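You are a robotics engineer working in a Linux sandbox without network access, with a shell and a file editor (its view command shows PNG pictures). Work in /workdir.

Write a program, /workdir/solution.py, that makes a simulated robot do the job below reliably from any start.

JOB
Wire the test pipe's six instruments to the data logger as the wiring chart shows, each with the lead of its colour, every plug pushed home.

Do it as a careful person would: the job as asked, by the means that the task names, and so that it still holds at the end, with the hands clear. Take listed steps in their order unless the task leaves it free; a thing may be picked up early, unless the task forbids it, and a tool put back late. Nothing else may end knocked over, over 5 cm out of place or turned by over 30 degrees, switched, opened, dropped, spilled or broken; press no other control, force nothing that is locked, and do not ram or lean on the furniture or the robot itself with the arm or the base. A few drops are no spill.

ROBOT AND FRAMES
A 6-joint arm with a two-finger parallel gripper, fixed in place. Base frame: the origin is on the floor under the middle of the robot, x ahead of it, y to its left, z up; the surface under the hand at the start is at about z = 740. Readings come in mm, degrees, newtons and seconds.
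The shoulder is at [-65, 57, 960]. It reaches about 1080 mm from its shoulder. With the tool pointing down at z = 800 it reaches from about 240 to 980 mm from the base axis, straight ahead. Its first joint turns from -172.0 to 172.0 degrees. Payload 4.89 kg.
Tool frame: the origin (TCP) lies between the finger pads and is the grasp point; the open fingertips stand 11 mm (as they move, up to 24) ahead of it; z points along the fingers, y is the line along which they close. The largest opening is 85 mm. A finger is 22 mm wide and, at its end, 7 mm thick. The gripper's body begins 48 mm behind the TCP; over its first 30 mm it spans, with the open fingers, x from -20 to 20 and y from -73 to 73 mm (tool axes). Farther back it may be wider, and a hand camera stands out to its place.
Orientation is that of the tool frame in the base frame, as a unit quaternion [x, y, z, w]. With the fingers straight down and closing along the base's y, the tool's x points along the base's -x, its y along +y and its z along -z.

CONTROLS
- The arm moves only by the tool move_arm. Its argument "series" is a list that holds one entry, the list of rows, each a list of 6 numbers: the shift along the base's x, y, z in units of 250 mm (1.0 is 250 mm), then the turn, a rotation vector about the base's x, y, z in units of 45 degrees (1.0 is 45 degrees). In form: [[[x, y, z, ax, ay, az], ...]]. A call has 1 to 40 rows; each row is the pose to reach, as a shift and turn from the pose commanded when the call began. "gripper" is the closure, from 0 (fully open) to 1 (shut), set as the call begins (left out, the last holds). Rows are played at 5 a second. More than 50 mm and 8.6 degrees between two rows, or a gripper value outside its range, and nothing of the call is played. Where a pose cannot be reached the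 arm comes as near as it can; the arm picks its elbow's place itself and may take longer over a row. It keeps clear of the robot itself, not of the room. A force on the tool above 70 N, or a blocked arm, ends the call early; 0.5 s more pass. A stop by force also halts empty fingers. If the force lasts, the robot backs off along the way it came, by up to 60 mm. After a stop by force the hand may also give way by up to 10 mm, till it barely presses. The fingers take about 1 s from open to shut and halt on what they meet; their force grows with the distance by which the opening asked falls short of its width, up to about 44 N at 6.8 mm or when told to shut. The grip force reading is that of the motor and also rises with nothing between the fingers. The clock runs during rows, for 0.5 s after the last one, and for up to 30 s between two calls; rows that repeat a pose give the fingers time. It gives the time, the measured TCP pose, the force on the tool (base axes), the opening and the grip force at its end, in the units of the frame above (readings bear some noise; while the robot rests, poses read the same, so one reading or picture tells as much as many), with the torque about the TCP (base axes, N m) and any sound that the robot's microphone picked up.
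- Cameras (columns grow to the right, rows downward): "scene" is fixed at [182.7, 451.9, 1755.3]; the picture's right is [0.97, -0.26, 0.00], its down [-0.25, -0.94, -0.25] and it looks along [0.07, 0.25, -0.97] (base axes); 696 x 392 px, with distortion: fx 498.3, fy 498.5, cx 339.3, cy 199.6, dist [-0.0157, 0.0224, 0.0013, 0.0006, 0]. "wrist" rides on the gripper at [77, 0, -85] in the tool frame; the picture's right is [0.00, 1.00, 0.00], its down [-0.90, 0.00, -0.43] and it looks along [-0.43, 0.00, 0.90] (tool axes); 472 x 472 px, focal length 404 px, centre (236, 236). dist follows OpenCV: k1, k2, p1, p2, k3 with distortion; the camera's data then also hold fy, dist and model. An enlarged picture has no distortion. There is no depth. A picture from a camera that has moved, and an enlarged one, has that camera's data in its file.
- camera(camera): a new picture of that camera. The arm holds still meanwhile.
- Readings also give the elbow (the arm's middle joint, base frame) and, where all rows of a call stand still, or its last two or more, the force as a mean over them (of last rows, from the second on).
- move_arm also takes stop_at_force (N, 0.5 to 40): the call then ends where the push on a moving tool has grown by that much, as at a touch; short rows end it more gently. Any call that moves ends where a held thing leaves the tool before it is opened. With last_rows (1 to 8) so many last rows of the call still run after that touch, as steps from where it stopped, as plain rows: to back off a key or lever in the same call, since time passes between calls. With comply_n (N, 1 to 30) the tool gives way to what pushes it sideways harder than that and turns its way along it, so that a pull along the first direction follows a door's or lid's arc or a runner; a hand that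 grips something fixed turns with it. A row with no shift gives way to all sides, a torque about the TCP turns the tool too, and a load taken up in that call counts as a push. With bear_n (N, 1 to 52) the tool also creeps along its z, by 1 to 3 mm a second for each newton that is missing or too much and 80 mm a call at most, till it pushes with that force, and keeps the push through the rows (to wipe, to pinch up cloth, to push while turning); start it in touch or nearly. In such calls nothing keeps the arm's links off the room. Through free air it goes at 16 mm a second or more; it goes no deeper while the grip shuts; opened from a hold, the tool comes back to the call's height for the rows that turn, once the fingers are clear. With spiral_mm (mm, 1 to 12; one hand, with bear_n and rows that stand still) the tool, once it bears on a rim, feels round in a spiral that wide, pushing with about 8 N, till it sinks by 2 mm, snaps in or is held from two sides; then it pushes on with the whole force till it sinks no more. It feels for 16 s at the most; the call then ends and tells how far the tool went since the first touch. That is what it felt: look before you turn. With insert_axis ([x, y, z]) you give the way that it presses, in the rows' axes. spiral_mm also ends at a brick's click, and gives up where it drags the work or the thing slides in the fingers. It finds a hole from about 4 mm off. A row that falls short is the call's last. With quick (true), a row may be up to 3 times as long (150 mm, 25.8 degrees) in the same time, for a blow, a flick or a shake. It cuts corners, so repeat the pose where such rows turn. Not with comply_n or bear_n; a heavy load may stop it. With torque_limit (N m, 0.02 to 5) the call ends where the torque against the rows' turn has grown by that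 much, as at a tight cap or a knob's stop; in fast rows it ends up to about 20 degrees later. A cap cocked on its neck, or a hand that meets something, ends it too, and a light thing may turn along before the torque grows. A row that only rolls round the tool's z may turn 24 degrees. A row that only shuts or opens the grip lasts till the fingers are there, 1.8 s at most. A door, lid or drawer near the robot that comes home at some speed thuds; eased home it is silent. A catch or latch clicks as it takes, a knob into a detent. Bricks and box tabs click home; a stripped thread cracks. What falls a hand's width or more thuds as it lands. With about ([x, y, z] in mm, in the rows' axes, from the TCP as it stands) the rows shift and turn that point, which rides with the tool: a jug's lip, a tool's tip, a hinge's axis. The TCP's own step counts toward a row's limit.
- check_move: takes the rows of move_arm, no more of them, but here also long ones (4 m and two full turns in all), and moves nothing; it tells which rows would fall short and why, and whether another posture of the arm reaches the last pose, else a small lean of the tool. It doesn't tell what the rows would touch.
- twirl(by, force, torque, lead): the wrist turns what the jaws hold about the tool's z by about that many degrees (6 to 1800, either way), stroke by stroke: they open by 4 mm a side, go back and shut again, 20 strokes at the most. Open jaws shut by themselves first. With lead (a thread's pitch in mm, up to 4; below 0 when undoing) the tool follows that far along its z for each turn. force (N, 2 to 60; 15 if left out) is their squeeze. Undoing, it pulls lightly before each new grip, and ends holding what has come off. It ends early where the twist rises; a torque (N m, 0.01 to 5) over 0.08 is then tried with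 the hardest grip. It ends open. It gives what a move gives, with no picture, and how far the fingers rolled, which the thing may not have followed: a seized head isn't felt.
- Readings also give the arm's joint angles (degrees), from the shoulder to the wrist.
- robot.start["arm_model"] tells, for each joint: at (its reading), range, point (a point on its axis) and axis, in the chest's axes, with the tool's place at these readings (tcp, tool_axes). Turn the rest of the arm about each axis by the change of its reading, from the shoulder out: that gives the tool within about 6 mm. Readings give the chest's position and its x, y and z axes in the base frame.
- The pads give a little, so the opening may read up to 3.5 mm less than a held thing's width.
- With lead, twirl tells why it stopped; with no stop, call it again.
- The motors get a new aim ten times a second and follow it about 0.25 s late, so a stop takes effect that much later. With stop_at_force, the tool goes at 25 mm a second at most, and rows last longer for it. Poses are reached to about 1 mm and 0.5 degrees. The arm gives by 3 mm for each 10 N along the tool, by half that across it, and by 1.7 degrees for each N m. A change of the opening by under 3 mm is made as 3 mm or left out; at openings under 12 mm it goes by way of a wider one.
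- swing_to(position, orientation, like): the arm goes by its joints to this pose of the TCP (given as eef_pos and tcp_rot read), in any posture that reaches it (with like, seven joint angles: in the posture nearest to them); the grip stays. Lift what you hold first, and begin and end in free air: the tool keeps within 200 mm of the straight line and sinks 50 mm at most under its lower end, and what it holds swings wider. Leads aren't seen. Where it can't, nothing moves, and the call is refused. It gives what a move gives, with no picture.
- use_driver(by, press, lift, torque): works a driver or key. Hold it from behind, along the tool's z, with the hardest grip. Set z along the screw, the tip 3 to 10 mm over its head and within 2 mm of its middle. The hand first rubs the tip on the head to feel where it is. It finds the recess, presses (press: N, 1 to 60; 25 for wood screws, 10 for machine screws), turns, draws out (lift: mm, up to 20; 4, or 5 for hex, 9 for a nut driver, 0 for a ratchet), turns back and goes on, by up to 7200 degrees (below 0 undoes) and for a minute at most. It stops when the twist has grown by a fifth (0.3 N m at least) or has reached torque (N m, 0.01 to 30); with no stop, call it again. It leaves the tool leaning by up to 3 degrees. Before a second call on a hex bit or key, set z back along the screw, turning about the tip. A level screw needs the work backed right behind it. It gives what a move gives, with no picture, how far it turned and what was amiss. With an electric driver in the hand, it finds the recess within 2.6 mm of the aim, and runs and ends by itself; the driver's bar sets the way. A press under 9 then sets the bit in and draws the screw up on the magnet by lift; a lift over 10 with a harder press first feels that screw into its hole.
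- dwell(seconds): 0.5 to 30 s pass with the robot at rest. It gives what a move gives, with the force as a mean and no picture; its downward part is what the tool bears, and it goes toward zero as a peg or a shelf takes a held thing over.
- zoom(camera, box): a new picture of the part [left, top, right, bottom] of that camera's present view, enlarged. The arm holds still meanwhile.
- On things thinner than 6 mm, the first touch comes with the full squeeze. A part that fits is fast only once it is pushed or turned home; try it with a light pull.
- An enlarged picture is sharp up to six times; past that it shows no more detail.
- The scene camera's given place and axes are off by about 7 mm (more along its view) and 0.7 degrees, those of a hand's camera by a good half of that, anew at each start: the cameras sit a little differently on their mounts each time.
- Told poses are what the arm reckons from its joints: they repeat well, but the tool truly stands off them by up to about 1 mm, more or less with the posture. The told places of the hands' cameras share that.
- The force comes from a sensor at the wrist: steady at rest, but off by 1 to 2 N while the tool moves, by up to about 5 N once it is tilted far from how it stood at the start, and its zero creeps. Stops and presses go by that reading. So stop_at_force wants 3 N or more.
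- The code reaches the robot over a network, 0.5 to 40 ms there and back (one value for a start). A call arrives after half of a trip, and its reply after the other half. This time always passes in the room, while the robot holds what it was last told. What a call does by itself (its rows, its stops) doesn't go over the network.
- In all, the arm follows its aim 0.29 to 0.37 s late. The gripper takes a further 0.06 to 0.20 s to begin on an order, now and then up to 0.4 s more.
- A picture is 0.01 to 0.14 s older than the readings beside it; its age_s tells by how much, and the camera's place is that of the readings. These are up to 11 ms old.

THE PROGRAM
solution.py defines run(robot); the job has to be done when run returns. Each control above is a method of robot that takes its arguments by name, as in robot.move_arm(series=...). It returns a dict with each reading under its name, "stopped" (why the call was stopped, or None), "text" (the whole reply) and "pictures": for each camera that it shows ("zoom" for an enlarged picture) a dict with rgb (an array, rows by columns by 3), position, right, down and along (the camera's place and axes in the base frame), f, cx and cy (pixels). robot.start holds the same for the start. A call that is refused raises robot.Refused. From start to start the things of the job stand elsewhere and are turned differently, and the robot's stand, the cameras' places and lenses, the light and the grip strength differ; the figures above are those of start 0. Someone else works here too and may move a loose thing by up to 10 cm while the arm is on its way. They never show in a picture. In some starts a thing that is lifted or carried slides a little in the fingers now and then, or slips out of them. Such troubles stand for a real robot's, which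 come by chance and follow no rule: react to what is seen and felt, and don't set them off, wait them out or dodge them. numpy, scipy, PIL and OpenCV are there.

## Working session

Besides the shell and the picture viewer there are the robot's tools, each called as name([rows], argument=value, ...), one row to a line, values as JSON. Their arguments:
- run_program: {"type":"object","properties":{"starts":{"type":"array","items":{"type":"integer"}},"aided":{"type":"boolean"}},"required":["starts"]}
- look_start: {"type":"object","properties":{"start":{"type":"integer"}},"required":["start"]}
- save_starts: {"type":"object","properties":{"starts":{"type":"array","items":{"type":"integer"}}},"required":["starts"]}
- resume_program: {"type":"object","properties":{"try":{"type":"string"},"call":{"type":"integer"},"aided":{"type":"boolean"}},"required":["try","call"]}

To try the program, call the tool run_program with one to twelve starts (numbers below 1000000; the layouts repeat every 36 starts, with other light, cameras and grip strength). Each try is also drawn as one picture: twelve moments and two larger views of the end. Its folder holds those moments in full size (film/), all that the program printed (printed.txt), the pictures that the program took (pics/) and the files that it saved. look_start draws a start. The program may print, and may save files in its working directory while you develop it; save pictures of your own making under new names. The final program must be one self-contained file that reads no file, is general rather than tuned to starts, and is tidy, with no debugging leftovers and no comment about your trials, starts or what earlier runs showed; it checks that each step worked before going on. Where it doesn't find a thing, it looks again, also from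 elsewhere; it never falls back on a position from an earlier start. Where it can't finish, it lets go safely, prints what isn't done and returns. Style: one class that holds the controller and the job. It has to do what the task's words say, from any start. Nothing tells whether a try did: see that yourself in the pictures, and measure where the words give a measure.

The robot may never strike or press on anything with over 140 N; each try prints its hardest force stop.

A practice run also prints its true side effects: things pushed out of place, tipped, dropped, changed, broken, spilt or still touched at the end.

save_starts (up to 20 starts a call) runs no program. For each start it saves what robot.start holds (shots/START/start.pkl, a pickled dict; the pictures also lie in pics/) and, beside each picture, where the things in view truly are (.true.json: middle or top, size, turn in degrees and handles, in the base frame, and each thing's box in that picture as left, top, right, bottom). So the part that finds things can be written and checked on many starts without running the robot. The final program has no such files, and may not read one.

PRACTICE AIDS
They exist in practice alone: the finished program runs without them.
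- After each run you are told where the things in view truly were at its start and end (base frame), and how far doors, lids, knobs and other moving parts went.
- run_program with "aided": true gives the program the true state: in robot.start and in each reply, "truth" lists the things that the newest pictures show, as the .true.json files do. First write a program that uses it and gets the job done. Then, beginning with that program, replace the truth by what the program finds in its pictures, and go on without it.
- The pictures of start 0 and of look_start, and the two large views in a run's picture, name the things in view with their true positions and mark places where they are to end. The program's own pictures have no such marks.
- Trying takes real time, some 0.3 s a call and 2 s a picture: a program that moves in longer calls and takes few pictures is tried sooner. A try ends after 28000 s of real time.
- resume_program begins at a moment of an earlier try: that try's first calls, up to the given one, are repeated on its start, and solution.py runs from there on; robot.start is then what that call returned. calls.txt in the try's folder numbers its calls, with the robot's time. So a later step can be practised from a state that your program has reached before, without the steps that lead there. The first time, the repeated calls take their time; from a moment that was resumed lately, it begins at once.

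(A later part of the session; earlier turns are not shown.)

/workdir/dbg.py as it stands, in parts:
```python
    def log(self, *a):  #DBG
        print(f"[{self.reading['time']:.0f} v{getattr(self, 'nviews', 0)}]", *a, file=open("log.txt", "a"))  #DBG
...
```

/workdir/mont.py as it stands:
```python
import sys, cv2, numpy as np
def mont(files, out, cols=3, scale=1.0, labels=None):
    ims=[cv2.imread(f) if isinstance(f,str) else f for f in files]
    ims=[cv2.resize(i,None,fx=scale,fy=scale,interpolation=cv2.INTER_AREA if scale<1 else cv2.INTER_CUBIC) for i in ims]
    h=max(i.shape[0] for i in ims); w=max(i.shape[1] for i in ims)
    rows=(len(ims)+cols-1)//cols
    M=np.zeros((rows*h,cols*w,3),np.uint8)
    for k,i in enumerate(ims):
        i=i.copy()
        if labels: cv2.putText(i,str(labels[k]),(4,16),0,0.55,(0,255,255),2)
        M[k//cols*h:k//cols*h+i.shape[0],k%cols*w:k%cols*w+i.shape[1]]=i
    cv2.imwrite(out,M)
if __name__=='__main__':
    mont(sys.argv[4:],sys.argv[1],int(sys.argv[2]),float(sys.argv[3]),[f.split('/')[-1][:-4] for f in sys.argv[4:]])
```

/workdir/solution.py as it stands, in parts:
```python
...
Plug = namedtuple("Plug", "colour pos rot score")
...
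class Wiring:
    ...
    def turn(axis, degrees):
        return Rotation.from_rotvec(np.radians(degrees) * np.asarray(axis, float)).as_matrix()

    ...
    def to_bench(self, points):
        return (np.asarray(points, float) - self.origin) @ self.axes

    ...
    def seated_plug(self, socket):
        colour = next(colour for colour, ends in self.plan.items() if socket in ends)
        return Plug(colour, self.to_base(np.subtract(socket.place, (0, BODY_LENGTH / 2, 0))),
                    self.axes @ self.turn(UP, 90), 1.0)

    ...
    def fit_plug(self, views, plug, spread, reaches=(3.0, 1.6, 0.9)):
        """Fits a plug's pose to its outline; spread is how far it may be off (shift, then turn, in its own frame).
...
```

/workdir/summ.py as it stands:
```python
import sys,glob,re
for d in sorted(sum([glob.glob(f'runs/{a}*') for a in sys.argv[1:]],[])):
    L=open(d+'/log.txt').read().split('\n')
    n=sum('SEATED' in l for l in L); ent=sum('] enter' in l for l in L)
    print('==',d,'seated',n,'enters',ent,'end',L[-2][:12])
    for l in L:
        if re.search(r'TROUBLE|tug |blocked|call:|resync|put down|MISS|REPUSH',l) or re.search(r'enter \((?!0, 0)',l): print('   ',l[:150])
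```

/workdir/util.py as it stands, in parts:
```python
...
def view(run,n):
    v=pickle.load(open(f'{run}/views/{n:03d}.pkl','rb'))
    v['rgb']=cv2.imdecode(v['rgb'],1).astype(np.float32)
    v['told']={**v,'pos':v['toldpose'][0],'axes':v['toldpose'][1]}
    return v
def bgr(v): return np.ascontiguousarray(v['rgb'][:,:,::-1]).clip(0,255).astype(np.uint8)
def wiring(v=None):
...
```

run_program(starts=[0,34,18,9,22,27])

```text
start 0: the program ran to its end; ended at 763 s after 510 calls; force stops 0; side effects: none; picture: runs/011_start0/film.png
truly, at the start (base frame, mm): red lead middle [7.0, 696.0, 743.0]; red plug middle [61.0, 793.0, 746.0], turned -46.0 degrees; red plug middle [105.0, 747.0, 746.0], turned -46.0 degrees; yellow lead middle [229.0, 610.0, 743.0]; yellow plug middle [291.0, 704.0, 746.0], turned -50.0 degrees; yellow plug middle [332.0, 655.0, 746.0], turned -50.0 degrees; blue lead middle [111.0, 697.0, 743.0]; blue plug middle [199.0, 774.0, 746.0], turned -76.0 degrees; blue plug middle [214.0, 712.0, 746.0], turned -76.0 degrees; green lead middle [406.0, 358.0, 743.0]; green plug middle [491.0, 431.0, 746.0], turned -66.0 degrees; green plug middle [518.0, 373.0, 746.0], turned -66.0 degrees; orange lead middle [333.0, 526.0, 743.0]; orange plug middle [391.0, 618.0, 746.0], turned -46.0 degrees; orange plug middle [436.0, 572.0, 746.0], turned -46.0 degrees; white lead middle [320.0, 425.0, 743.0]
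truly, at the end (base frame, mm): red lead middle [189.0, 774.0, 763.0]; red plug middle [192.0, 913.0, 789.0], turned -45.0 degrees; red plug middle [322.0, 761.0, 776.0], turned -45.0 degrees; yellow lead middle [225.0, 734.0, 763.0]; yellow plug middle [235.0, 872.0, 789.0], turned -45.0 degrees; yellow plug middle [352.0, 734.0, 776.0], turned -45.0 degrees; blue lead middle [276.0, 688.0, 762.0]; blue plug middle [277.0, 829.0, 789.0], turned -45.0 degrees; blue plug middle [408.0, 677.0, 776.0], turned -45.0 degrees; green lead middle [391.0, 571.0, 765.0]; green plug middle [380.0, 705.0, 776.0], turned -45.0 degrees; green plug middle [532.0, 574.0, 789.0], turned -45.0 degrees; orange lead middle [438.0, 520.0, 763.0]; orange plug middle [435.0, 647.0, 776.0], turned -44.0 degrees; orange plug middle [573.0, 531.0, 789.0], turned -45.0 degrees; white lead middle [476.0, 485.0, 767.0]
seated 12

start 34: the program ran to its end; ended at 910 s after 625 calls; force stops 0; side effects: none; picture: runs/011_start34/film.png
truly, at the start (base frame, mm): red lead middle [567.0, 382.0, 743.0]; red plug middle [641.0, 467.0, 746.0], turned -58.0 degrees; red plug middle [672.0, 410.0, 746.0], turned -56.0 degrees; yellow lead middle [560.0, 107.0, 743.0]; yellow plug middle [637.0, 185.0, 746.0], turned -56.0 degrees; yellow plug middle [673.0, 132.0, 746.0], turned -56.0 degrees; blue lead middle [498.0, 300.0, 743.0]; blue plug middle [617.0, 287.0, 746.0], turned -110.0 degrees; blue plug middle [581.0, 243.0, 746.0], turned -101.0 degrees; green lead middle [575.0, -257.0, 743.0]; green plug middle [680.0, -216.0, 746.0], turned -85.0 degrees; green plug middle [686.0, -280.0, 746.0], turned -85.0 degrees; orange lead middle [523.0, 19.0, 743.0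]; orange plug middle [618.0, 83.0, 746.0], turned -71.0 degrees; orange plug middle [630.0, 25.0, 746.0], turned -69.0 degrees; white lead middle [550.0, 12.0, 747.0]
truly, at the end (base frame, mm): red lead middle [631.0, 314.0, 763.0]; red plug middle [731.0, 410.0, 789.0], turned -90.0 degrees; red plug middle [716.0, 210.0, 776.0], turned -90.0 degrees; yellow lead middle [574.0, 251.0, 753.0]; yellow plug middle [565.0, 414.0, 747.0], turned -13.0 degrees; yellow plug middle [717.0, 170.0, 776.0], turned -91.0 degrees; blue lead middle [636.0, 182.0, 761.0]; blue plug middle [732.0, 290.0, 789.0], turned -90.0 degrees; blue plug middle [717.0, 90.0, 775.0], turned -90.0 degrees; green lead middle [631.0, 26.0, 762.0]; green plug middle [718.0, 130.0, 776.0], turned -90.0 degrees; green plug middle [733.0, -70.0, 789.0], turned -90.0 degrees; orange lead middle [628.0, -44.0, 763.0]; orange plug middle [716.0, 50.0, 776.0], turned -90.0 degrees; orange plug middle [731.0, -130.0, 789.0], turned -90.0 degrees; white lead middle [632.0, -77.0, 766.0]
seated 12

start 18: the program ran to its end; ended at 793 s after 528 calls; force stops 0; side effects: none; picture: runs/011_start18/film.png
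truly, at the start (base frame, mm): red lead middle [223.0, 776.0, 743.0]; red plug middle [319.0, 831.0, 746.0], turned -77.0 degrees; red plug middle [334.0, 769.0, 746.0], turned -77.0 degrees; yellow lead middle [317.0, 631.0, 743.0]; yellow plug middle [379.0, 726.0, 746.0], turned -49.0 degrees; yellow plug middle [420.0, 678.0, 746.0], turned -50.0 degrees; blue lead middle [219.0, 582.0, 744.0]; blue plug middle [267.0, 685.0, 746.0], turned -43.0 degrees; blue plug middle [315.0, 642.0, 747.0], turned -42.0 degrees; green lead middle [533.0, 345.0, 743.0]; green plug middle [621.0, 416.0, 746.0], turned -68.0 degrees; green plug middle [645.0, 357.0, 746.0], turned -68.0 degrees; orange lead middle [397.0, 483.0, 743.0]; orange plug middle [406.0, 594.0, 746.0], turned -21.0 degrees; orange plug middle [466.0, 571.0, 746.0], turned -21.0 degrees; white lead middle [469.0, 421.0, 743.0]
truly, at the end (base frame, mm): red lead middle [257.0, 775.0, 762.0]; red plug middle [262.0, 913.0, 789.0], turned -45.0 degrees; red plug middle [391.0, 758.0, 776.0], turned -44.0 degrees; yellow lead middle [291.0, 736.0, 766.0]; yellow plug middle [306.0, 872.0, 789.0], turned -45.0 degrees; yellow plug middle [423.0, 734.0, 776.0], turned -45.0 degrees; blue lead middle [269.0, 713.0, 756.0]; blue plug middle [347.0, 826.0, 789.0], turned -41.0 degrees; blue plug middle [374.0, 629.0, 746.0], turned -101.0 degrees; green lead middle [463.0, 570.0, 762.0]; green plug middle [451.0, 705.0, 775.0], turned -45.0 degrees; green plug middle [603.0, 574.0, 789.0], turned -45.0 degrees; orange lead middle [511.0, 518.0, 762.0]; orange plug middle [506.0, 647.0, 776.0], turned -45.0 degrees; orange plug middle [644.0, 531.0, 789.0], turned -46.0 degrees; white lead middle [546.0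, 486.0, 764.0]
seated 12

start 9: the program ran to its end; ended at 708 s after 470 calls; force stops 0; side effects: none; picture: runs/011_start9/film.png
truly, at the start (base frame, mm): red lead middle [117.0, 887.0, 743.0]; red plug middle [201.0, 960.0, 746.0], turned -66.0 degrees; red plug middle [227.0, 902.0, 746.0], turned -66.0 degrees; yellow lead middle [295.0, 596.0, 743.0]; yellow plug middle [346.0, 679.0, 746.0], turned -40.0 degrees; yellow plug middle [395.0, 638.0, 746.0], turned -40.0 degrees; blue lead middle [177.0, 592.0, 743.0]; blue plug middle [263.0, 665.0, 746.0], turned -67.0 degrees; blue plug middle [288.0, 606.0, 747.0], turned -66.0 degrees; green lead middle [650.0, 320.0, 743.0]; green plug middle [662.0, 432.0, 746.0], turned -22.0 degrees; green plug middle [721.0, 408.0, 746.0], turned -22.0 degrees; orange lead middle [435.0, 512.0, 743.0]; orange plug middle [459.0, 620.0, 746.0], turned -29.0 degrees; orange plug middle [515.0, 589.0, 746.0], turned -29.0 degrees; white lead middle [476.0, 368.0, 743.0]
truly, at the end (base frame, mm): red lead middle [260.0, 773.0, 760.0]; red plug middle [262.0, 912.0, 789.0], turned -44.0 degrees; red plug middle [392.0, 761.0, 775.0], turned -47.0 degrees; yellow lead middle [292.0, 743.0, 762.0]; yellow plug middle [306.0, 872.0, 789.0], turned -44.0 degrees; yellow plug middle [423.0, 734.0, 776.0], turned -46.0 degrees; blue lead middle [344.0, 689.0, 763.0]; blue plug middle [348.0, 829.0, 789.0], turned -45.0 degrees; blue plug middle [479.0, 677.0, 776.0], turned -45.0 degrees; green lead middle [462.0, 572.0, 762.0]; green plug middle [451.0, 705.0, 776.0], turned -45.0 degrees; green plug middle [603.0, 574.0, 789.0], turned -45.0 degrees; orange lead middle [513.0, 517.0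, 764.0]; orange plug middle [506.0, 648.0, 776.0], turned -45.0 degrees; orange plug middle [644.0, 531.0, 789.0], turned -45.0 degrees; white lead middle [548.0, 485.0, 764.0]
seated 12

start 22: the program ran to its end; ended at 1237 s after 830 calls; force stops 0; side effects: none; picture: runs/011_start22/film.png
truly, at the start (base frame, mm): red lead middle [80.0, 849.0, 743.0]; red plug middle [178.0, 902.0, 746.0], turned -79.0 degrees; red plug middle [190.0, 839.0, 746.0], turned -79.0 degrees; yellow lead middle [241.0, 548.0, 743.0]; yellow plug middle [314.0, 634.0, 746.0], turned -57.0 degrees; yellow plug middle [349.0, 580.0, 746.0], turned -57.0 degrees; blue lead middle [119.0, 647.0, 743.0]; blue plug middle [199.0, 726.0, 746.0], turned -63.0 degrees; blue plug middle [229.0, 669.0, 746.0], turned -63.0 degrees; green lead middle [558.0, 350.0, 743.0]; green plug middle [601.0, 454.0, 746.0], turned -39.0 degrees; green plug middle [651.0, 414.0, 746.0], turned -39.0 degrees; orange lead middle [333.0, 558.0, 744.0]; orange plug middle [409.0, 638.0, 746.0], turned -60.0 degrees; orange plug middle [441.0, 583.0, 746.0], turned -60.0 degrees; white lead middle [450.0, 387.0, 743.0]
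truly, at the end (base frame, mm): red lead middle [216.0, 669.0, 750.0]; red plug middle [145.0, 779.0, 746.0], turned -21.0 degrees; red plug middle [358.0, 725.0, 776.0], turned -44.0 degrees; yellow lead middle [257.0, 700.0, 770.0]; yellow plug middle [271.0, 836.0, 789.0], turned -45.0 degrees; yellow plug middle [387.0, 699.0, 776.0], turned -45.0 degrees; blue lead middle [309.0, 654.0, 762.0]; blue plug middle [313.0, 794.0, 789.0], turned -45.0 degrees; blue plug middle [444.0, 642.0, 776.0], turned -45.0 degrees; green lead middle [428.0, 533.0, 768.0]; green plug middle [415.0, 669.0, 775.0], turned -44.0 degrees; green plug middle [567.0, 539.0, 789.0], turned -45.0 degrees; orange lead middle [486.0, 499.0, 782.0]; orange plug middle [471.0, 612.0, 777.0], turned -44.0 degrees; orange plug middle [607.0, 493.0, 789.0], turned -45.0 degrees; white lead middle [512.0, 450.0, 762.0]
seated 11

start 27: the program ran to its end; ended at 886 s after 557 calls; force stops 0; side effects: none; picture: runs/011_start27/film.png
truly, at the start (base frame, mm): red lead middle [425.0, 526.0, 743.0]; red plug middle [536.0, 518.0, 746.0], turned -111.0 degrees; red plug middle [513.0, 459.0, 746.0], turned -111.0 degrees; yellow lead middle [492.0, 224.0, 744.0]; yellow plug middle [604.0, 224.0, 746.0], turned -106.0 degrees; yellow plug middle [587.0, 162.0, 746.0], turned -107.0 degrees; blue lead middle [466.0, 293.0, 744.0]; blue plug middle [570.0, 342.0, 746.0], turned -78.0 degrees; blue plug middle [573.0, 282.0, 746.0], turned -79.0 degrees; green lead middle [570.0, -103.0, 744.0]; green plug middle [684.0, -98.0, 747.0], turned -105.0 degrees; green plug middle [667.0, -160.0, 746.0], turned -105.0 degrees; orange lead middle [581.0, 234.0,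 744.0]; orange plug middle [687.0, 263.0, 746.0], turned -92.0 degrees; orange plug middle [687.0, 200.0, 746.0], turned -92.0 degrees; white lead middle [566.0, -58.0, 744.0]
truly, at the end (base frame, mm): red lead middle [569.0, 365.0, 750.0]; red plug middle [579.0, 503.0, 746.0], turned -31.0 degrees; red plug middle [715.0, 311.0, 775.0], turned -92.0 degrees; yellow lead middle [594.0, 251.0, 765.0]; yellow plug middle [646.0, 304.0, 780.0], turned 151.0 degrees; yellow plug middle [718.0, 270.0, 776.0], turned -90.0 degrees; blue lead middle [670.0, 311.0, 780.0]; blue plug middle [729.0, 390.0, 789.0], turned -89.0 degrees; blue plug middle [680.0, 198.0, 746.0], turned -32.0 degrees; green lead middle [628.0, 126.0, 774.0]; green plug middle [716.0, 230.0, 776.0], turned -90.0 degrees; green plug middle [733.0, 30.0, 789.0], turned -90.0 degrees; orange lead middle [634.0, 82.0, 771.0]; orange plug middle [715.0, 151.0, 776.0], turned -93.0 degrees; orange plug middle [731.0, -29.0, 789.0], turned -92.0 degrees; white lead middle [631.0, 18.0, 774.0]
seated 12
```

```bash
cd /workdir; python summ.py 011_
```

```text
== runs/011_start0 seated 12 enters 12 end [748 v106] S
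    [301 v44] blocked inf
    [301 v44] tug yellow 0.54 11 [-42. -68.   3.] -47 0 [-75. -69.   0.]
    [309 v45]   call: stopped in row 17: the force on the tool changed by as much as was ask None [-0.3 -0.3  0.9]
    [583 v81] blocked 1.4901052
    [583 v81] tug white 0.28 6 [ 175. -188.    6.] -7 0 [ -6. -48.   0.]
    [592 v82]   call: stopped in row 17: the force on the tool changed by as much as was ask None [-0.2  0.3  0.6]
    [680 v98] blocked 2.0043516
    [680 v98] tug white 0.6 13 [ 193. -166.    4.] 73 0 [ 97. -31.   0.]
== runs/011_start18 seated 12 enters 13 end [777 v113] S
    [176 v28] enter (0, 2) 4.7 [0.  1.2] [-0.7 -6.3 -0.1]
    [308 v45] blocked 2.9900093
    [308 v45] tug green 2.16 22 [ 122. -175.    2.] -61 0 [-90. -49.   0.]
    [510 v74]   call: stopped in row 15: the force on the tool changed by as much as was ask None [-0.4 -1.5  2. ]
    [510 v74] TROUBLE the fingers met something on the way down
    [632 v91]   call: stopped in row 16: the force on the tool changed by as much as was ask None [-0.5 -0.5  2.6]
    [632 v91] TROUBLE the fingers met something on the way down
    [645 v94] tug yellow 0.35 6 [-97. -94.   6.] -7 0 [ -6. -48.   0.]
    [666 v96]   call: None pop [-0.4 -1.4  0.1]
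    [733 v107]   call: stopped in row 16: the force on the tool changed by as much as was ask None [ 0.7 -0.1  3.2]
    [733 v107] TROUBLE the fingers met something on the way down
== runs/011_start22 seated 11 enters 20 end [1222 v168] 
    [129 v22] enter (0, 2) 5.2 [-0.3  1.2] [-1.  -6.7 -0.6]
    [414 v58] TROUBLE (held) a cord hangs over the red plug
    [414 v58] put down [-299.  -80.    6.]
    [424 v58] TROUBLE a cord hangs over the red plug
    [430 v58]   call: None thud [ 0.1 -0.6 -1.4]
    [461 v64] TROUBLE (held) a cord hangs over the red plug
    [461 v64] put down [-300.  -80.    6.]
    [470 v64] TROUBLE a cord hangs over the red plug
    [477 v64]   call: None thud [ 0.5  0.1 -1.1]
    [485 v67] tug red 0.32 6 [-234.  -63.    6.] 26 0 [ 32. -64.   0.]
    [542 v75] TROUBLE (held) a cord hangs over the red plug
    [542 v75] put down [-299.  -80.    6.]
    [551 v75] TROUBLE a cord hangs over the red plug
    [558 v75]   call: None thud [ 0.3 -0.2 -0.6]
    [590 v81] TROUBLE (held) a cord hangs over the red plug
    [590 v81] put down [-300.  -80.    6.]
    [599 v81] TROUBLE a cord hangs over the red plug
    [613 v84] tug red 0.28 6 [-230.  -69.    6.] 26 0 [ 21. -43.   0.]
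    [682 v93] enter (0, 2) -1.9 [-1.  -0.1] [  1.8 -28.7   0.6]
    [688 v94] enter (0, -2) -0.2 [-0.5 -2.4] [  3.9 -22.1   3.4]
    [694 v95] enter (0, 4) -1.0 [-1.2  3.2] [  2.7 -23.9   2.5]
    [700 v96] enter (0, -4) 0.4 [-0.2 -3.3] [  2.2 -19.5   3.2]
    [707 v97] enter (2.5, 0) -0.9 [ 2.6 -0.9] [  4.  -23.3   2.1]
    [714 v98] enter (-2.5, 0) 0.2 [-1.9 -1.5] [  3.1 -22.2   1.4]
    [715 v99] TROUBLE (held) the yellow plug does not go into inlet temperature
    [715 v99] put down [-262.  -80.    6.]
    [722 v99]   call: stopped in row 10: the force on the tool changed by as much as was ask None [0.3 0.3 0.6]
    [725 v99]   call: stopped in row 3: the force on the tool changed by as much as was aske None [0.7 0.8 1.9]
    [725 v99] TROUBLE the yellow plug does not go into inlet temperature
    [857 v117] TROUBLE (held) a cord hangs over the red plug
    [857 v117] put down [-300.  -80.    6.]
    [866 v117] TROUBLE a cord hangs over the red plug
    [895 v122]   call: stopped in row 16: the force on the tool changed by as much as was ask None [0.2 0.8 1.9]
    [895 v122] TROUBLE the fingers met something on the way down
    [917 v127] blocked inf
    [917 v127] tug red 1.36 16 [-227. -140.    4.] 47 0 [ 74. -70.   0.]
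    [946 v132] tug yellow 2.01 25 [ -40. -225.    2.] 2 0 [   3. -102.    0.]
    [976 v137] tug red 0.58 6 [-179. -214.    6.] 69 -60 [  7. -47.   0.]
    [1092 v152] enter (0, 2) 4.8 [-0.1  1.1] [ 0.6 -5.6 -0.8]
    [1138 v158] TROUBLE (held) a cord hangs over the red plug
    [1138 v158] put down [-300.  -80.    6.]
    [1147 v158]   call: stopped in row 3: the force on the tool changed by as much as was aske None [-0.4 -0.4  0.4]
    [1147 v158] TROUBLE a cord hangs over the red plug
    [1184 v164] TROUBLE (held) a cord hangs over the red plug
    [1184 v164] put down [-300.  -80.    6.]
    [1193 v164] TROUBLE a cord hangs over the red plug
    [1206 v167] tug red 0.28 6 [-290. -115.    6.] 16 0 [ 13. -46.   0.]
== runs/011_start27 seated 12 enters 12 end [870 v112] S
    [212 v32] blocked inf
    [212 v32] tug white 1.05 20 [ 229. -152.    3.] -35 0 [-58. -84.   0.]
    [572 v75] blocked 1.6284437
    [572 v75] tug yellow 2.07 25 [-203.  -72.    3.] -43 0 [-69. -75.   0.]
    [588 v76]   call: stopped in row 22: the force on the tool changed by as much as was ask None [ 1.9 -2.   0.8]
    [594 v77]   call: None pop, pop, pop, thud [ 0.2 -0.2  0.6]
    [633 v83] TROUBLE (held) a cord hangs over the yellow plug
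    [633 v83] put down [ -60. -100.    6.]
    [642 v83] TROUBLE a cord hangs over the yellow plug
    [658 v86] tug yellow 0.28 6 [ -60. -122.    6.] -24 0 [-20. -44.   0.]
    [668 v87]   call: stopped in row 17: the force on the tool changed by as much as was ask None [0.1 0.  1.3]
    [714 v94] TROUBLE (held) a cord hangs over the yellow plug
    [714 v94] put down [ -60. -100.    6.]
    [724 v94]   call: stopped in row 3: the force on the tool changed by as much as was aske None [-0.5 -0.7  1.1]
    [724 v94] TROUBLE a cord hangs over the yellow plug
== runs/011_start34 seated 12 enters 19 end [894 v127] S
    [297 v44] blocked 2.9141366
    [297 v44] tug green 1.7 9 [ 175. -120.    6.] -60 -20 [-71. -12.   0.]
    [306 v45]   call: stopped in row 17: the force on the tool changed by as much as was ask None [-0.6 -0.3  1.6]
    [413 v59] enter (0, 2) 2.4 [-0.3  0.7] [ -0.3 -12.7   0.2]
    [419 v60] enter (0, -2) 1.7 [-0.4 -0.5] [  1.1 -17.5   7.2]
    [425 v61] enter (0, 4) -0.7 [-0.1  4.2] [  1.8 -24.7   6. ]
    [432 v62] enter (0, -4) -0.9 [ 0.4 -3.3] [  1.2 -23.5   6.4]
    [438 v63] enter (2.5, 0) -0.9 [2.7 0. ] [  1.  -23.2   6.3]
    [444 v64] enter (-2.5, 0) 2.0 [-0.6  0.6] [  4.  -17.2   5.6]
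    [445 v65] TROUBLE (held) the red plug does not go into port 1
    [445 v65] put down [-120.  -80.    6.]
    [455 v65]   call: stopped in row 3: the force on the tool changed by as much as was aske None [ 0.3 -0.7  1.2]
    [455 v65] TROUBLE the red plug does not go into port 1
    [622 v88] blocked inf
    [622 v88] tug blue 1.74 19 [-184. -188.    3.] -61 -20 [-101.  -16.    0.]
    [661 v95] blocked 2.5170345
    [661 v95] tug blue 0.38 6 [-208. -170.    6.] -76 20 [-40. -27.   0.]
    [689 v100] tug blue 0.76 13 [-276. -182.    4.] 70 20 [-102.    1.    0.]
    [700 v101]   call: stopped in row 17: the force on the tool changed by as much as was ask None [-0.1 -0.1  1.4]
    [835 v119] blocked 1.7702414
    [835 v119] tug red 0.46 6 [-166. -114.    6.] -48 0 [-36. -32.   0.]
    [843 v120]   call: stopped in row 17: the force on the tool changed by as much as was ask None [-0.3  0.2  1.1]
    [853 v121]   call: None pop, thud [-0.9  0.3  1.1]
== runs/011_start9 seated 12 enters 13 end [691 v96] SE
    [325 v46] enter (0, 2) 5.1 [-0.1  1.2] [-0.  -4.1 -0.6]
    [399 v57] blocked 2.8321278
    [399 v57] tug blue 0.39 8 [-154. -170.    6.] 35 0 [ 42. -59.   0.]
    [408 v58]   call: stopped in row 17: the force on the tool changed by as much as was ask None [-0.1 -0.1  1.3]
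    [528 v76] blocked 3.8672965
    [528 v76] tug orange 0.57 11 [ 115. -114.    5.] 1 0 [   2. -102.    0.]
```

```bash
cd /workdir && cat > show.py <<'EOF'
import sys
from util import *
from mont import mont
ims=[];lab=[];cols=4;scale=1.0
for a in sys.argv[1:]:
    if a.startswith('c='): cols=int(a[2:]); continue
    if a.startswith('s='): scale=float(a[2:]); continue
    run,ns=a.split(':')
    for n in ns.split(','):
        ims.append(bgr(view('runs/'+run,int(n)))); lab.append(f'{run[-7:]} {n}')
mont(ims,'tmp/a.png',cols,scale,lab)
EOF
python show.py 011_start18:95,96,98 011_start27:76,77 011_start34:120,121 011_start22:57,58,60 011_start27:83 011_start34:58 s=0.85; grep -A7 "tug yellow" runs/011_start18/log.txt | cut -c1-130; grep -B7 -A3 "pop" runs/011_start34/log.txt | cut -c1-130
```

```text
[645 v94] tug yellow 0.35 6 [-97. -94.   6.] -7 0 [ -6. -48.   0.]
[657 v95] grasp [-96.4 -93.5  23.7] 0.0 [-0.6 -1.4  3.8] [-0.2 -0.9  4.4] 2.4 33.8
[660 v95] tugged [1.1 1.3 0.2] 2.4
[666 v96]   call: None pop [-0.4 -1.4  0.1]
[673 v99] options y(-102,-96,5|0.98)>-240:5.88 y(-22,-58,-3|0.80)>-60:6.86
[680 v101] inspect yellow [-102.9  -95.1    4.5] [94.8  0.6 -0.4] 0.98 1.0
[687 v101] grasp [-102.1  -99.6   26. ] 0.02 [-0.1 -0.3  0.5] [ 0.  -0.3  0.4] 13.3 33.5
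[701 v102] held [0.33 0.41 0.  ] [-0.1 -0.   0.7] 0.93 [-2.   0.4 19.9] 0.0
[828 v117] options r(-138,-92,-51|0.82)>-100:0.97
[835 v119] inspect red [-138.2  -89.3    4.4] [38.8 -0.2 -1. ] 0.87 0.87
[835 v119] blocked 1.7702414
[835 v119] tug red 0.46 6 [-166. -114.    6.] -48 0 [-36. -32.   0.]
[843 v120]   call: stopped in row 17: the force on the tool changed by as much as was ask None [-0.3  0.2  1.1]
[844 v120] grasp [-166.8 -112.5   23.9] 0.18 [-0.3  0.2  1.1] [-0.4  0.4  1.3] 2.5 31.3
[848 v120] tugged [3.7 0.4 1.5] 2.5
[853 v121]   call: None pop, thud [-0.9  0.3  1.1]
[862 v124] options r(-172,-121,-59|0.98)>-100:0.48
[869 v126] inspect red [-172.6 -119.1    4.7] [30.   0.1 -1.6] 1.0 1.0
[876 v126] grasp [-176.5 -121.9   26.4] 0.02 [-0.6  0.7  1.2] [-0.6  0.8  1.2] 12.8 31.9
```

View /workdir/tmp/a.png

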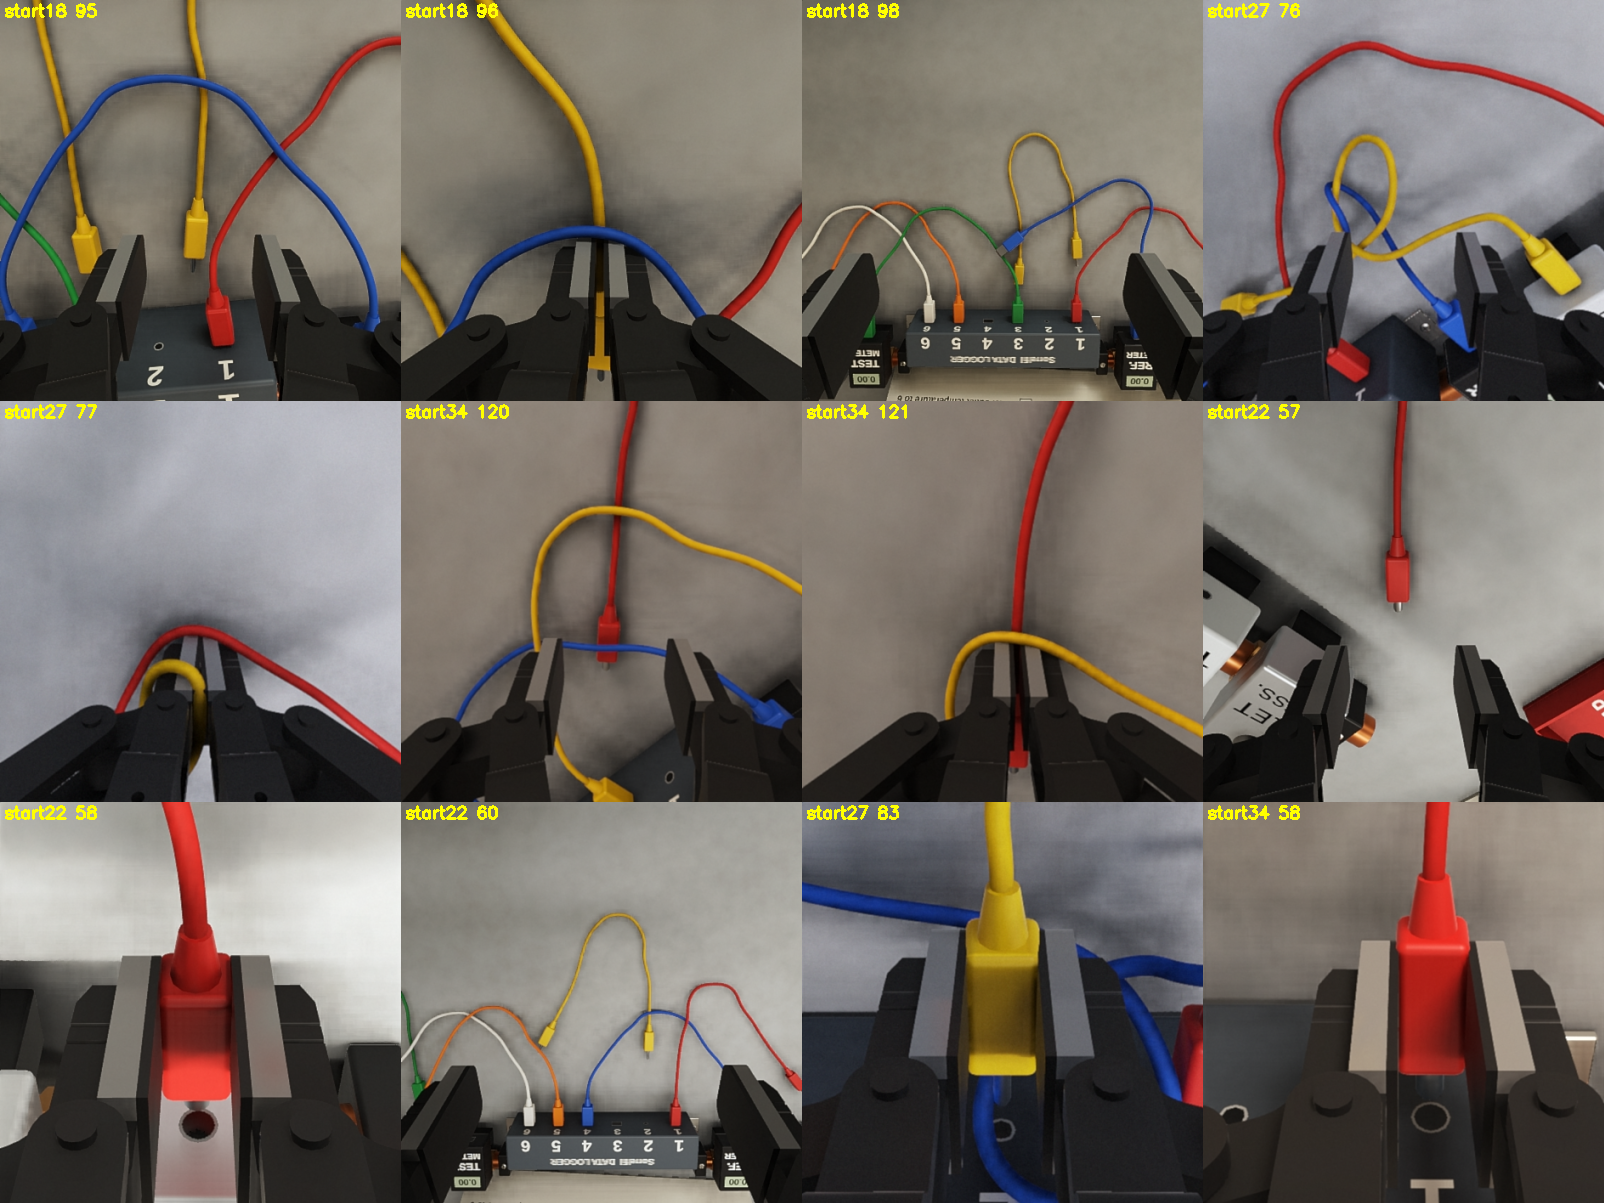

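```bash
cd /workdir && grep -B4 -A1 "v93\] enter (0, 2)" runs/011_start22/log.txt | cut -c1-130; grep -B4 -A1 "v59\] enter (0, 2)" runs/011_start34/log.txt | cut -c1-130; grep -h "] held" runs/011_*/log.txt | awk '{print $NF}' | sort | uniq -c | tr '\n' ';'; echo; python - <<'EOF'
import glob,re,numpy as np
rows={}
for f in sorted(glob.glob('runs/011_*/log.txt')):
    L=open(f).read().split('\n')
    for i,l in enumerate(L):
        m=re.search(r'SEATED (\w+) (.*) (\w+)$',l)
        if m:
            j=max(k for k in range(i) if '] enter' in L[k]); h=max(k for k in range(i) if '] held' in L[k])
            nums=lambda s:[float(x) for x in re.findall(r'-?\d+\.?\d*',s.split(']',1)[1])]
            e=nums(L[j]); p=nums(L[i-1]); hh=nums(L[h])
            rows.setdefault(m[1],[]).append([e[2],e[3],e[4],e[6],p[0],p[1],p[5],hh[0],hh[1],hh[6]])
np.set_printoptions(linewidth=150,suppress=True)
print('depth x z F | beyond gap F | hx hy score')
for c,r in rows.items(): r=np.array(r); print(c[:3],r.mean(0).round(1),r.std(0).round(1), r[:,0].min(), r[:,6].min())
EOF
python show.py 011_start22:91,92,93,95 011_start34:57,59,60,61 s=0.85
```

```text
[650 v91] inspect yellow [ -65.6 -109.5    5.4] [89.5  1.8  0.8] 1.0 1.0
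[656 v91] grasp [ -65.  -114.2   26.2] 0.02 [0.3 0.1 0. ] [ 0.3  0.1 -0.1] 12.9 30.8
[670 v92] held [-4.65  0.52 -0.09] [-0.1  0.   0.3] 0.81 [ 2.6  0.5 19.7] 0.0
[676 v92] enter (0, 0) -1.1 [-0.5  0. ] [  4.7 -24.3   2.3]
[682 v93] enter (0, 2) -1.9 [-1.  -0.1] [  1.8 -28.7   0.6]
[688 v94] enter (0, -2) -0.2 [-0.5 -2.4] [  3.9 -22.1   3.4]
[381 v57] inspect red [-300.7  -56.5    3.9] [124.3   2.9   0.7] 1.0 0.98
[388 v57] grasp [-297.1  -60.    26.2] 0.02 [-0.4 -0.2  0.9] [-0.6  0.   0.9] 13.2 31.4
[402 v58] held [-1.17  0.45 -0.02] [ 0.1 -0.   0.6] 0.82 [-0.4  0.4 19.9] 0.0
[407 v58] enter (0, 0) 2.3 [-0.6  0.2] [ -1.9 -16.6   4.1]
[413 v59] enter (0, 2) 2.4 [-0.3  0.7] [ -0.3 -12.7   0.2]
[419 v60] enter (0, -2) 1.7 [-0.4 -0.5] [  1.1 -17.5   7.2]
     72 0.0;      1 0.02;      1 0.2;      1 0.26;      1 0.27;      1 0.31;      1 0.34;      1 0.37;      1 0.38;      1 0.43;      1 0.47;
depth x z F | beyond gap F | hx hy score
blu [  5.8  -0.1   0.7  -4.8   5.2   0.1 -17.4   0.2   0.6   0.9] [0.5 0.2 0.4 0.5 0.8 0.8 1.7 0.7 0.4 0.1] 4.8 -21.0
red [  4.   -0.2   0.9 -10.5   5.    0.3 -17.    0.2   0.6   0.9] [0.3 0.2 0.2 1.1 0.  0.5 1.6 0.5 0.4 0. ] 3.3 -20.2
yel [  6.   -0.1   0.7  -5.    4.8   0.  -16.6   0.6   0.6   0.9] [0.9 0.2 0.5 1.1 0.8 0.5 2.3 0.3 0.4 0. ] 4.8 -20.5
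ora [  4.1  -0.2   1.1 -10.9   5.    0.3 -17.6   0.3   0.6   0.9] [0.5 0.2 0.3 1.4 0.  0.7 2.4 0.6 0.3 0. ] 3.3 -21.0
gre [  6.   -0.2   0.6  -5.2   4.    0.4 -15.5   0.4   0.6   0.8] [0.4 0.1 0.6 1.3 1.4 0.8 2.8 0.6 0.4 0.1] 5.5 -21.7
whi [  6.   -0.1   0.8  -4.9   5.    0.3 -17.6   0.2   0.6   0.8] [0.7 0.3 0.4 1.1 0.  0.7 2.4 0.4 0.4 0.1] 4.7 -21.6
```

View /workdir/tmp/a.png

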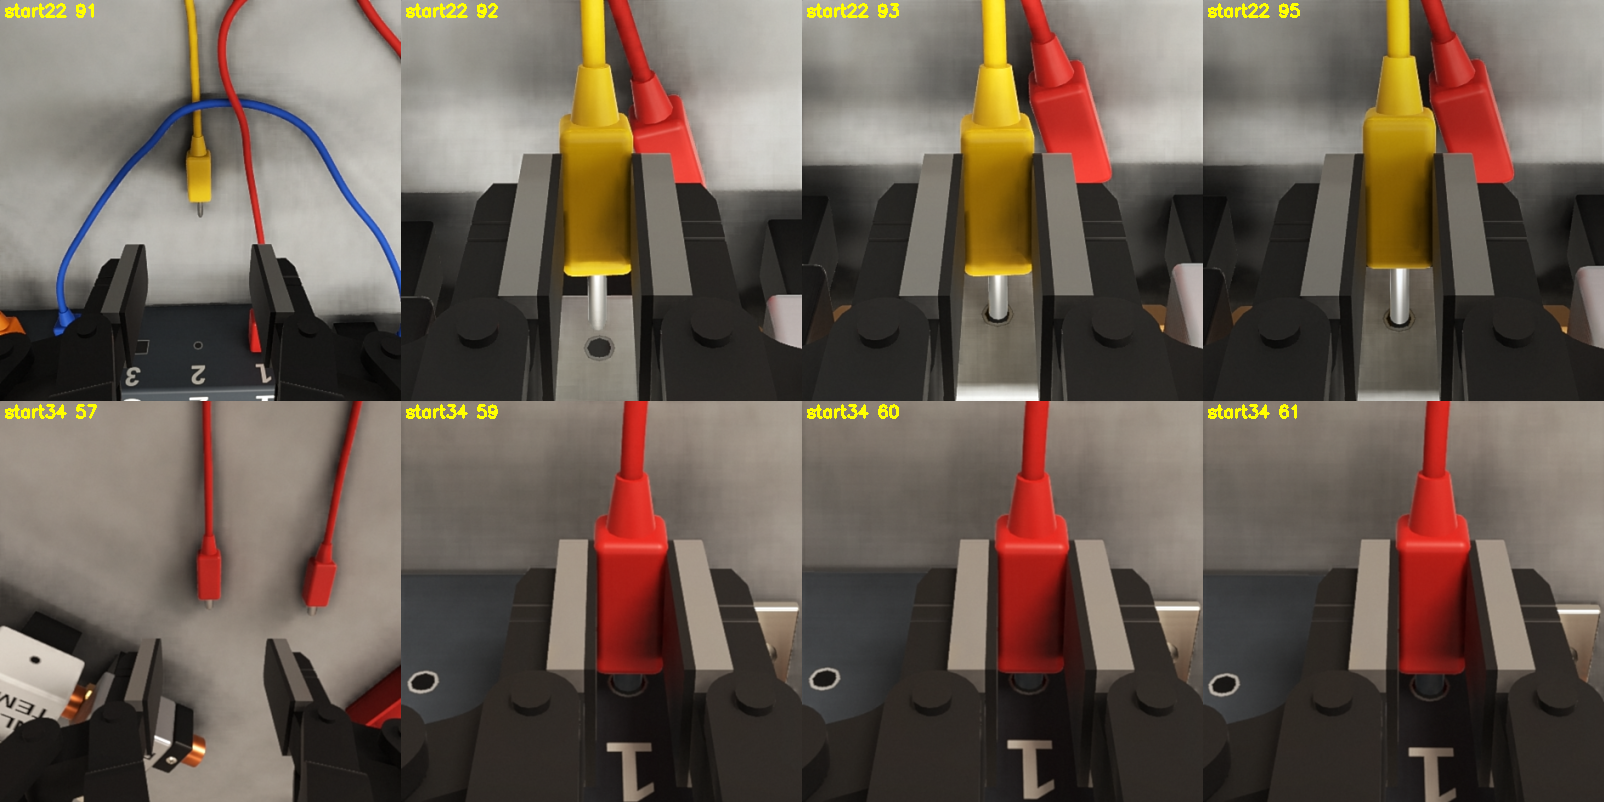

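```bash
cd /workdir && cat > t_held.py <<'EOF'
from util import *
import solution as S, re, sys
from scipy.spatial.transform import Rotation
np.set_printoptions(linewidth=150,suppress=True)
R=[]
for f in sorted(sum([glob.glob(f'runs/{a}*/log.txt') for a in sys.argv[1:]],[])):
    run=f[:-8]; L=open(f).read().split('\n')
    for i,l in enumerate(L):
        m=re.match(r'\[\d+ v(\d+)\] held \[(.*?)\] \[(.*?)\] (\S+) \[(.*?)\]',l)
        if not m: continue
        col=[re.search(r'inspect (\w+)',k)[1] for k in L[:i] if 'inspect' in k][-1]
        v=view(run,int(m[1])); w=wiring(v); pos,rot=v['tool']
        P=w.axes@w.turn(S.UP,90)
        p=S.Plug(col,pos+rot@np.array(m[5].split(),float)-P@np.array(m[2].split(),float),P,1)
        p=p._replace(pos=p.pos-[0,0,0.8])
        a=w.fit_plug([v],p,S.HELD_AS_TAKEN,(4,2,1))
        qs=[w.fit_plug([v],p._replace(rot=P@w.turn([0,1,0],t)),(4,.5,3,.3,12,1),(6,3,1.5,1)) for t in (0,)]
        q=max(qs,key=lambda q:q.score)
        r=[*((a.pos-p.pos)@P)[:1],a.score,*((q.pos-p.pos)@P)[::2],np.degrees(np.arcsin(q.rot[2,0])),q.score]
        R.append(r)
        if abs(r[0])>1.8 or abs(r[3])>2.5 or abs(r[4])>6: print(run,m[1],col,np.round(r,2))
R=np.array(R); print(len(R),np.median(R,0).round(2),(np.percentile(R,84,0)-np.percentile(R,16,0)).round(2)/2)
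EOF
python t_held.py 011_
cat > t_seat.py <<'EOF'
from util import *
import solution as S, re, sys
np.set_printoptions(linewidth=150,suppress=True)
for run in sorted(sum([glob.glob(f'runs/{a}*') for a in sys.argv[1:]],[])):
    n=len(glob.glob(run+'/views/*')); vs=[view(run,k) for k in range(n-3,n+1)]; w=wiring(vs[-1]); out=[]
    for s in S.SOCKETS:
        v=min(vs,key=lambda v:abs(w.to_bench(v['pos'])[0]-s.place[0]))
        p=w.seated_plug(s); q=w.fit_plug([v],p,(5,1,.3,.5,1,3),(5,2,1))
        out.append(f'{((q.pos-p.pos)@p.rot)[0]:.1f}/{q.score:.2f}')
    print(run[-7:],' '.join(out))
EOF
python t_seat.py 011_; python show.py 011_start9:97,98,99,100 s=0.85
```

```text
runs/011_start0 76 green [2.14 0.82 1.37 0.35 4.79 0.89]
runs/011_start22 92 yellow [-4.02  0.83 -1.85 -3.56  9.11  0.92]
runs/011_start27 40 white [ 1.6   0.61  2.9   0.39 -9.88  0.6 ]
runs/011_start27 70 yellow [ 1.95  0.82  1.84 -0.45  6.75  0.9 ]
runs/011_start34 108 blue [2.12 0.75 1.48 0.42 7.01 0.81]
runs/011_start9 45 white [ 0.99  0.68 -1.72  1.51  6.58  0.86]
runs/011_start9 90 green [2.07 0.82 1.12 0.4  4.8  0.9 ]
82 [ 1.11  0.88  1.24 -0.36  2.59  0.89] [0.49  0.075 0.885 0.595 1.305 0.04 ]
_start0 -0.8/0.69 -0.9/0.89 -0.6/0.94 0.3/1.00 -0.3/1.00 -0.3/0.93 0.3/0.95 -0.2/1.00 -0.3/1.00 -0.4/0.80 -0.9/1.00 -0.8/0.84
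start18 -0.6/0.43 -0.7/0.89 -2.8/1.00 -2.5/1.00 -0.3/1.00 -0.6/1.00 -0.0/0.00 -0.0/1.00 -0.2/1.00 -0.8/0.75 -1.0/0.98 -1.1/0.86
start22 0.0/0.00 -0.9/0.92 -0.8/1.00 0.5/1.00 0.3/0.97 -1.0/0.90 0.8/0.89 0.1/0.98 -0.2/1.00 -0.9/0.81 -3.6/0.92 -1.4/0.95
start27 0.0/0.00 0.0/0.00 -4.2/1.00 -0.6/1.00 -0.1/0.98 -1.1/0.92 0.0/0.00 -0.5/1.00 -0.3/1.00 -0.3/0.83 -1.4/0.94 -1.4/0.97
start34 -1.1/1.00 0.0/0.00 -1.0/1.00 0.2/1.00 -1.4/1.00 0.2/1.00 -0.3/0.99 -0.1/1.00 -1.1/1.00 -0.6/0.76 -1.1/1.00 -1.8/0.93
_start9 -0.7/0.64 -0.9/0.87 -0.4/1.00 -0.3/1.00 0.2/1.00 0.4/0.92 0.3/0.85 0.1/1.00 -0.2/1.00 -0.4/0.69 -1.0/0.94 -0.8/0.78
```

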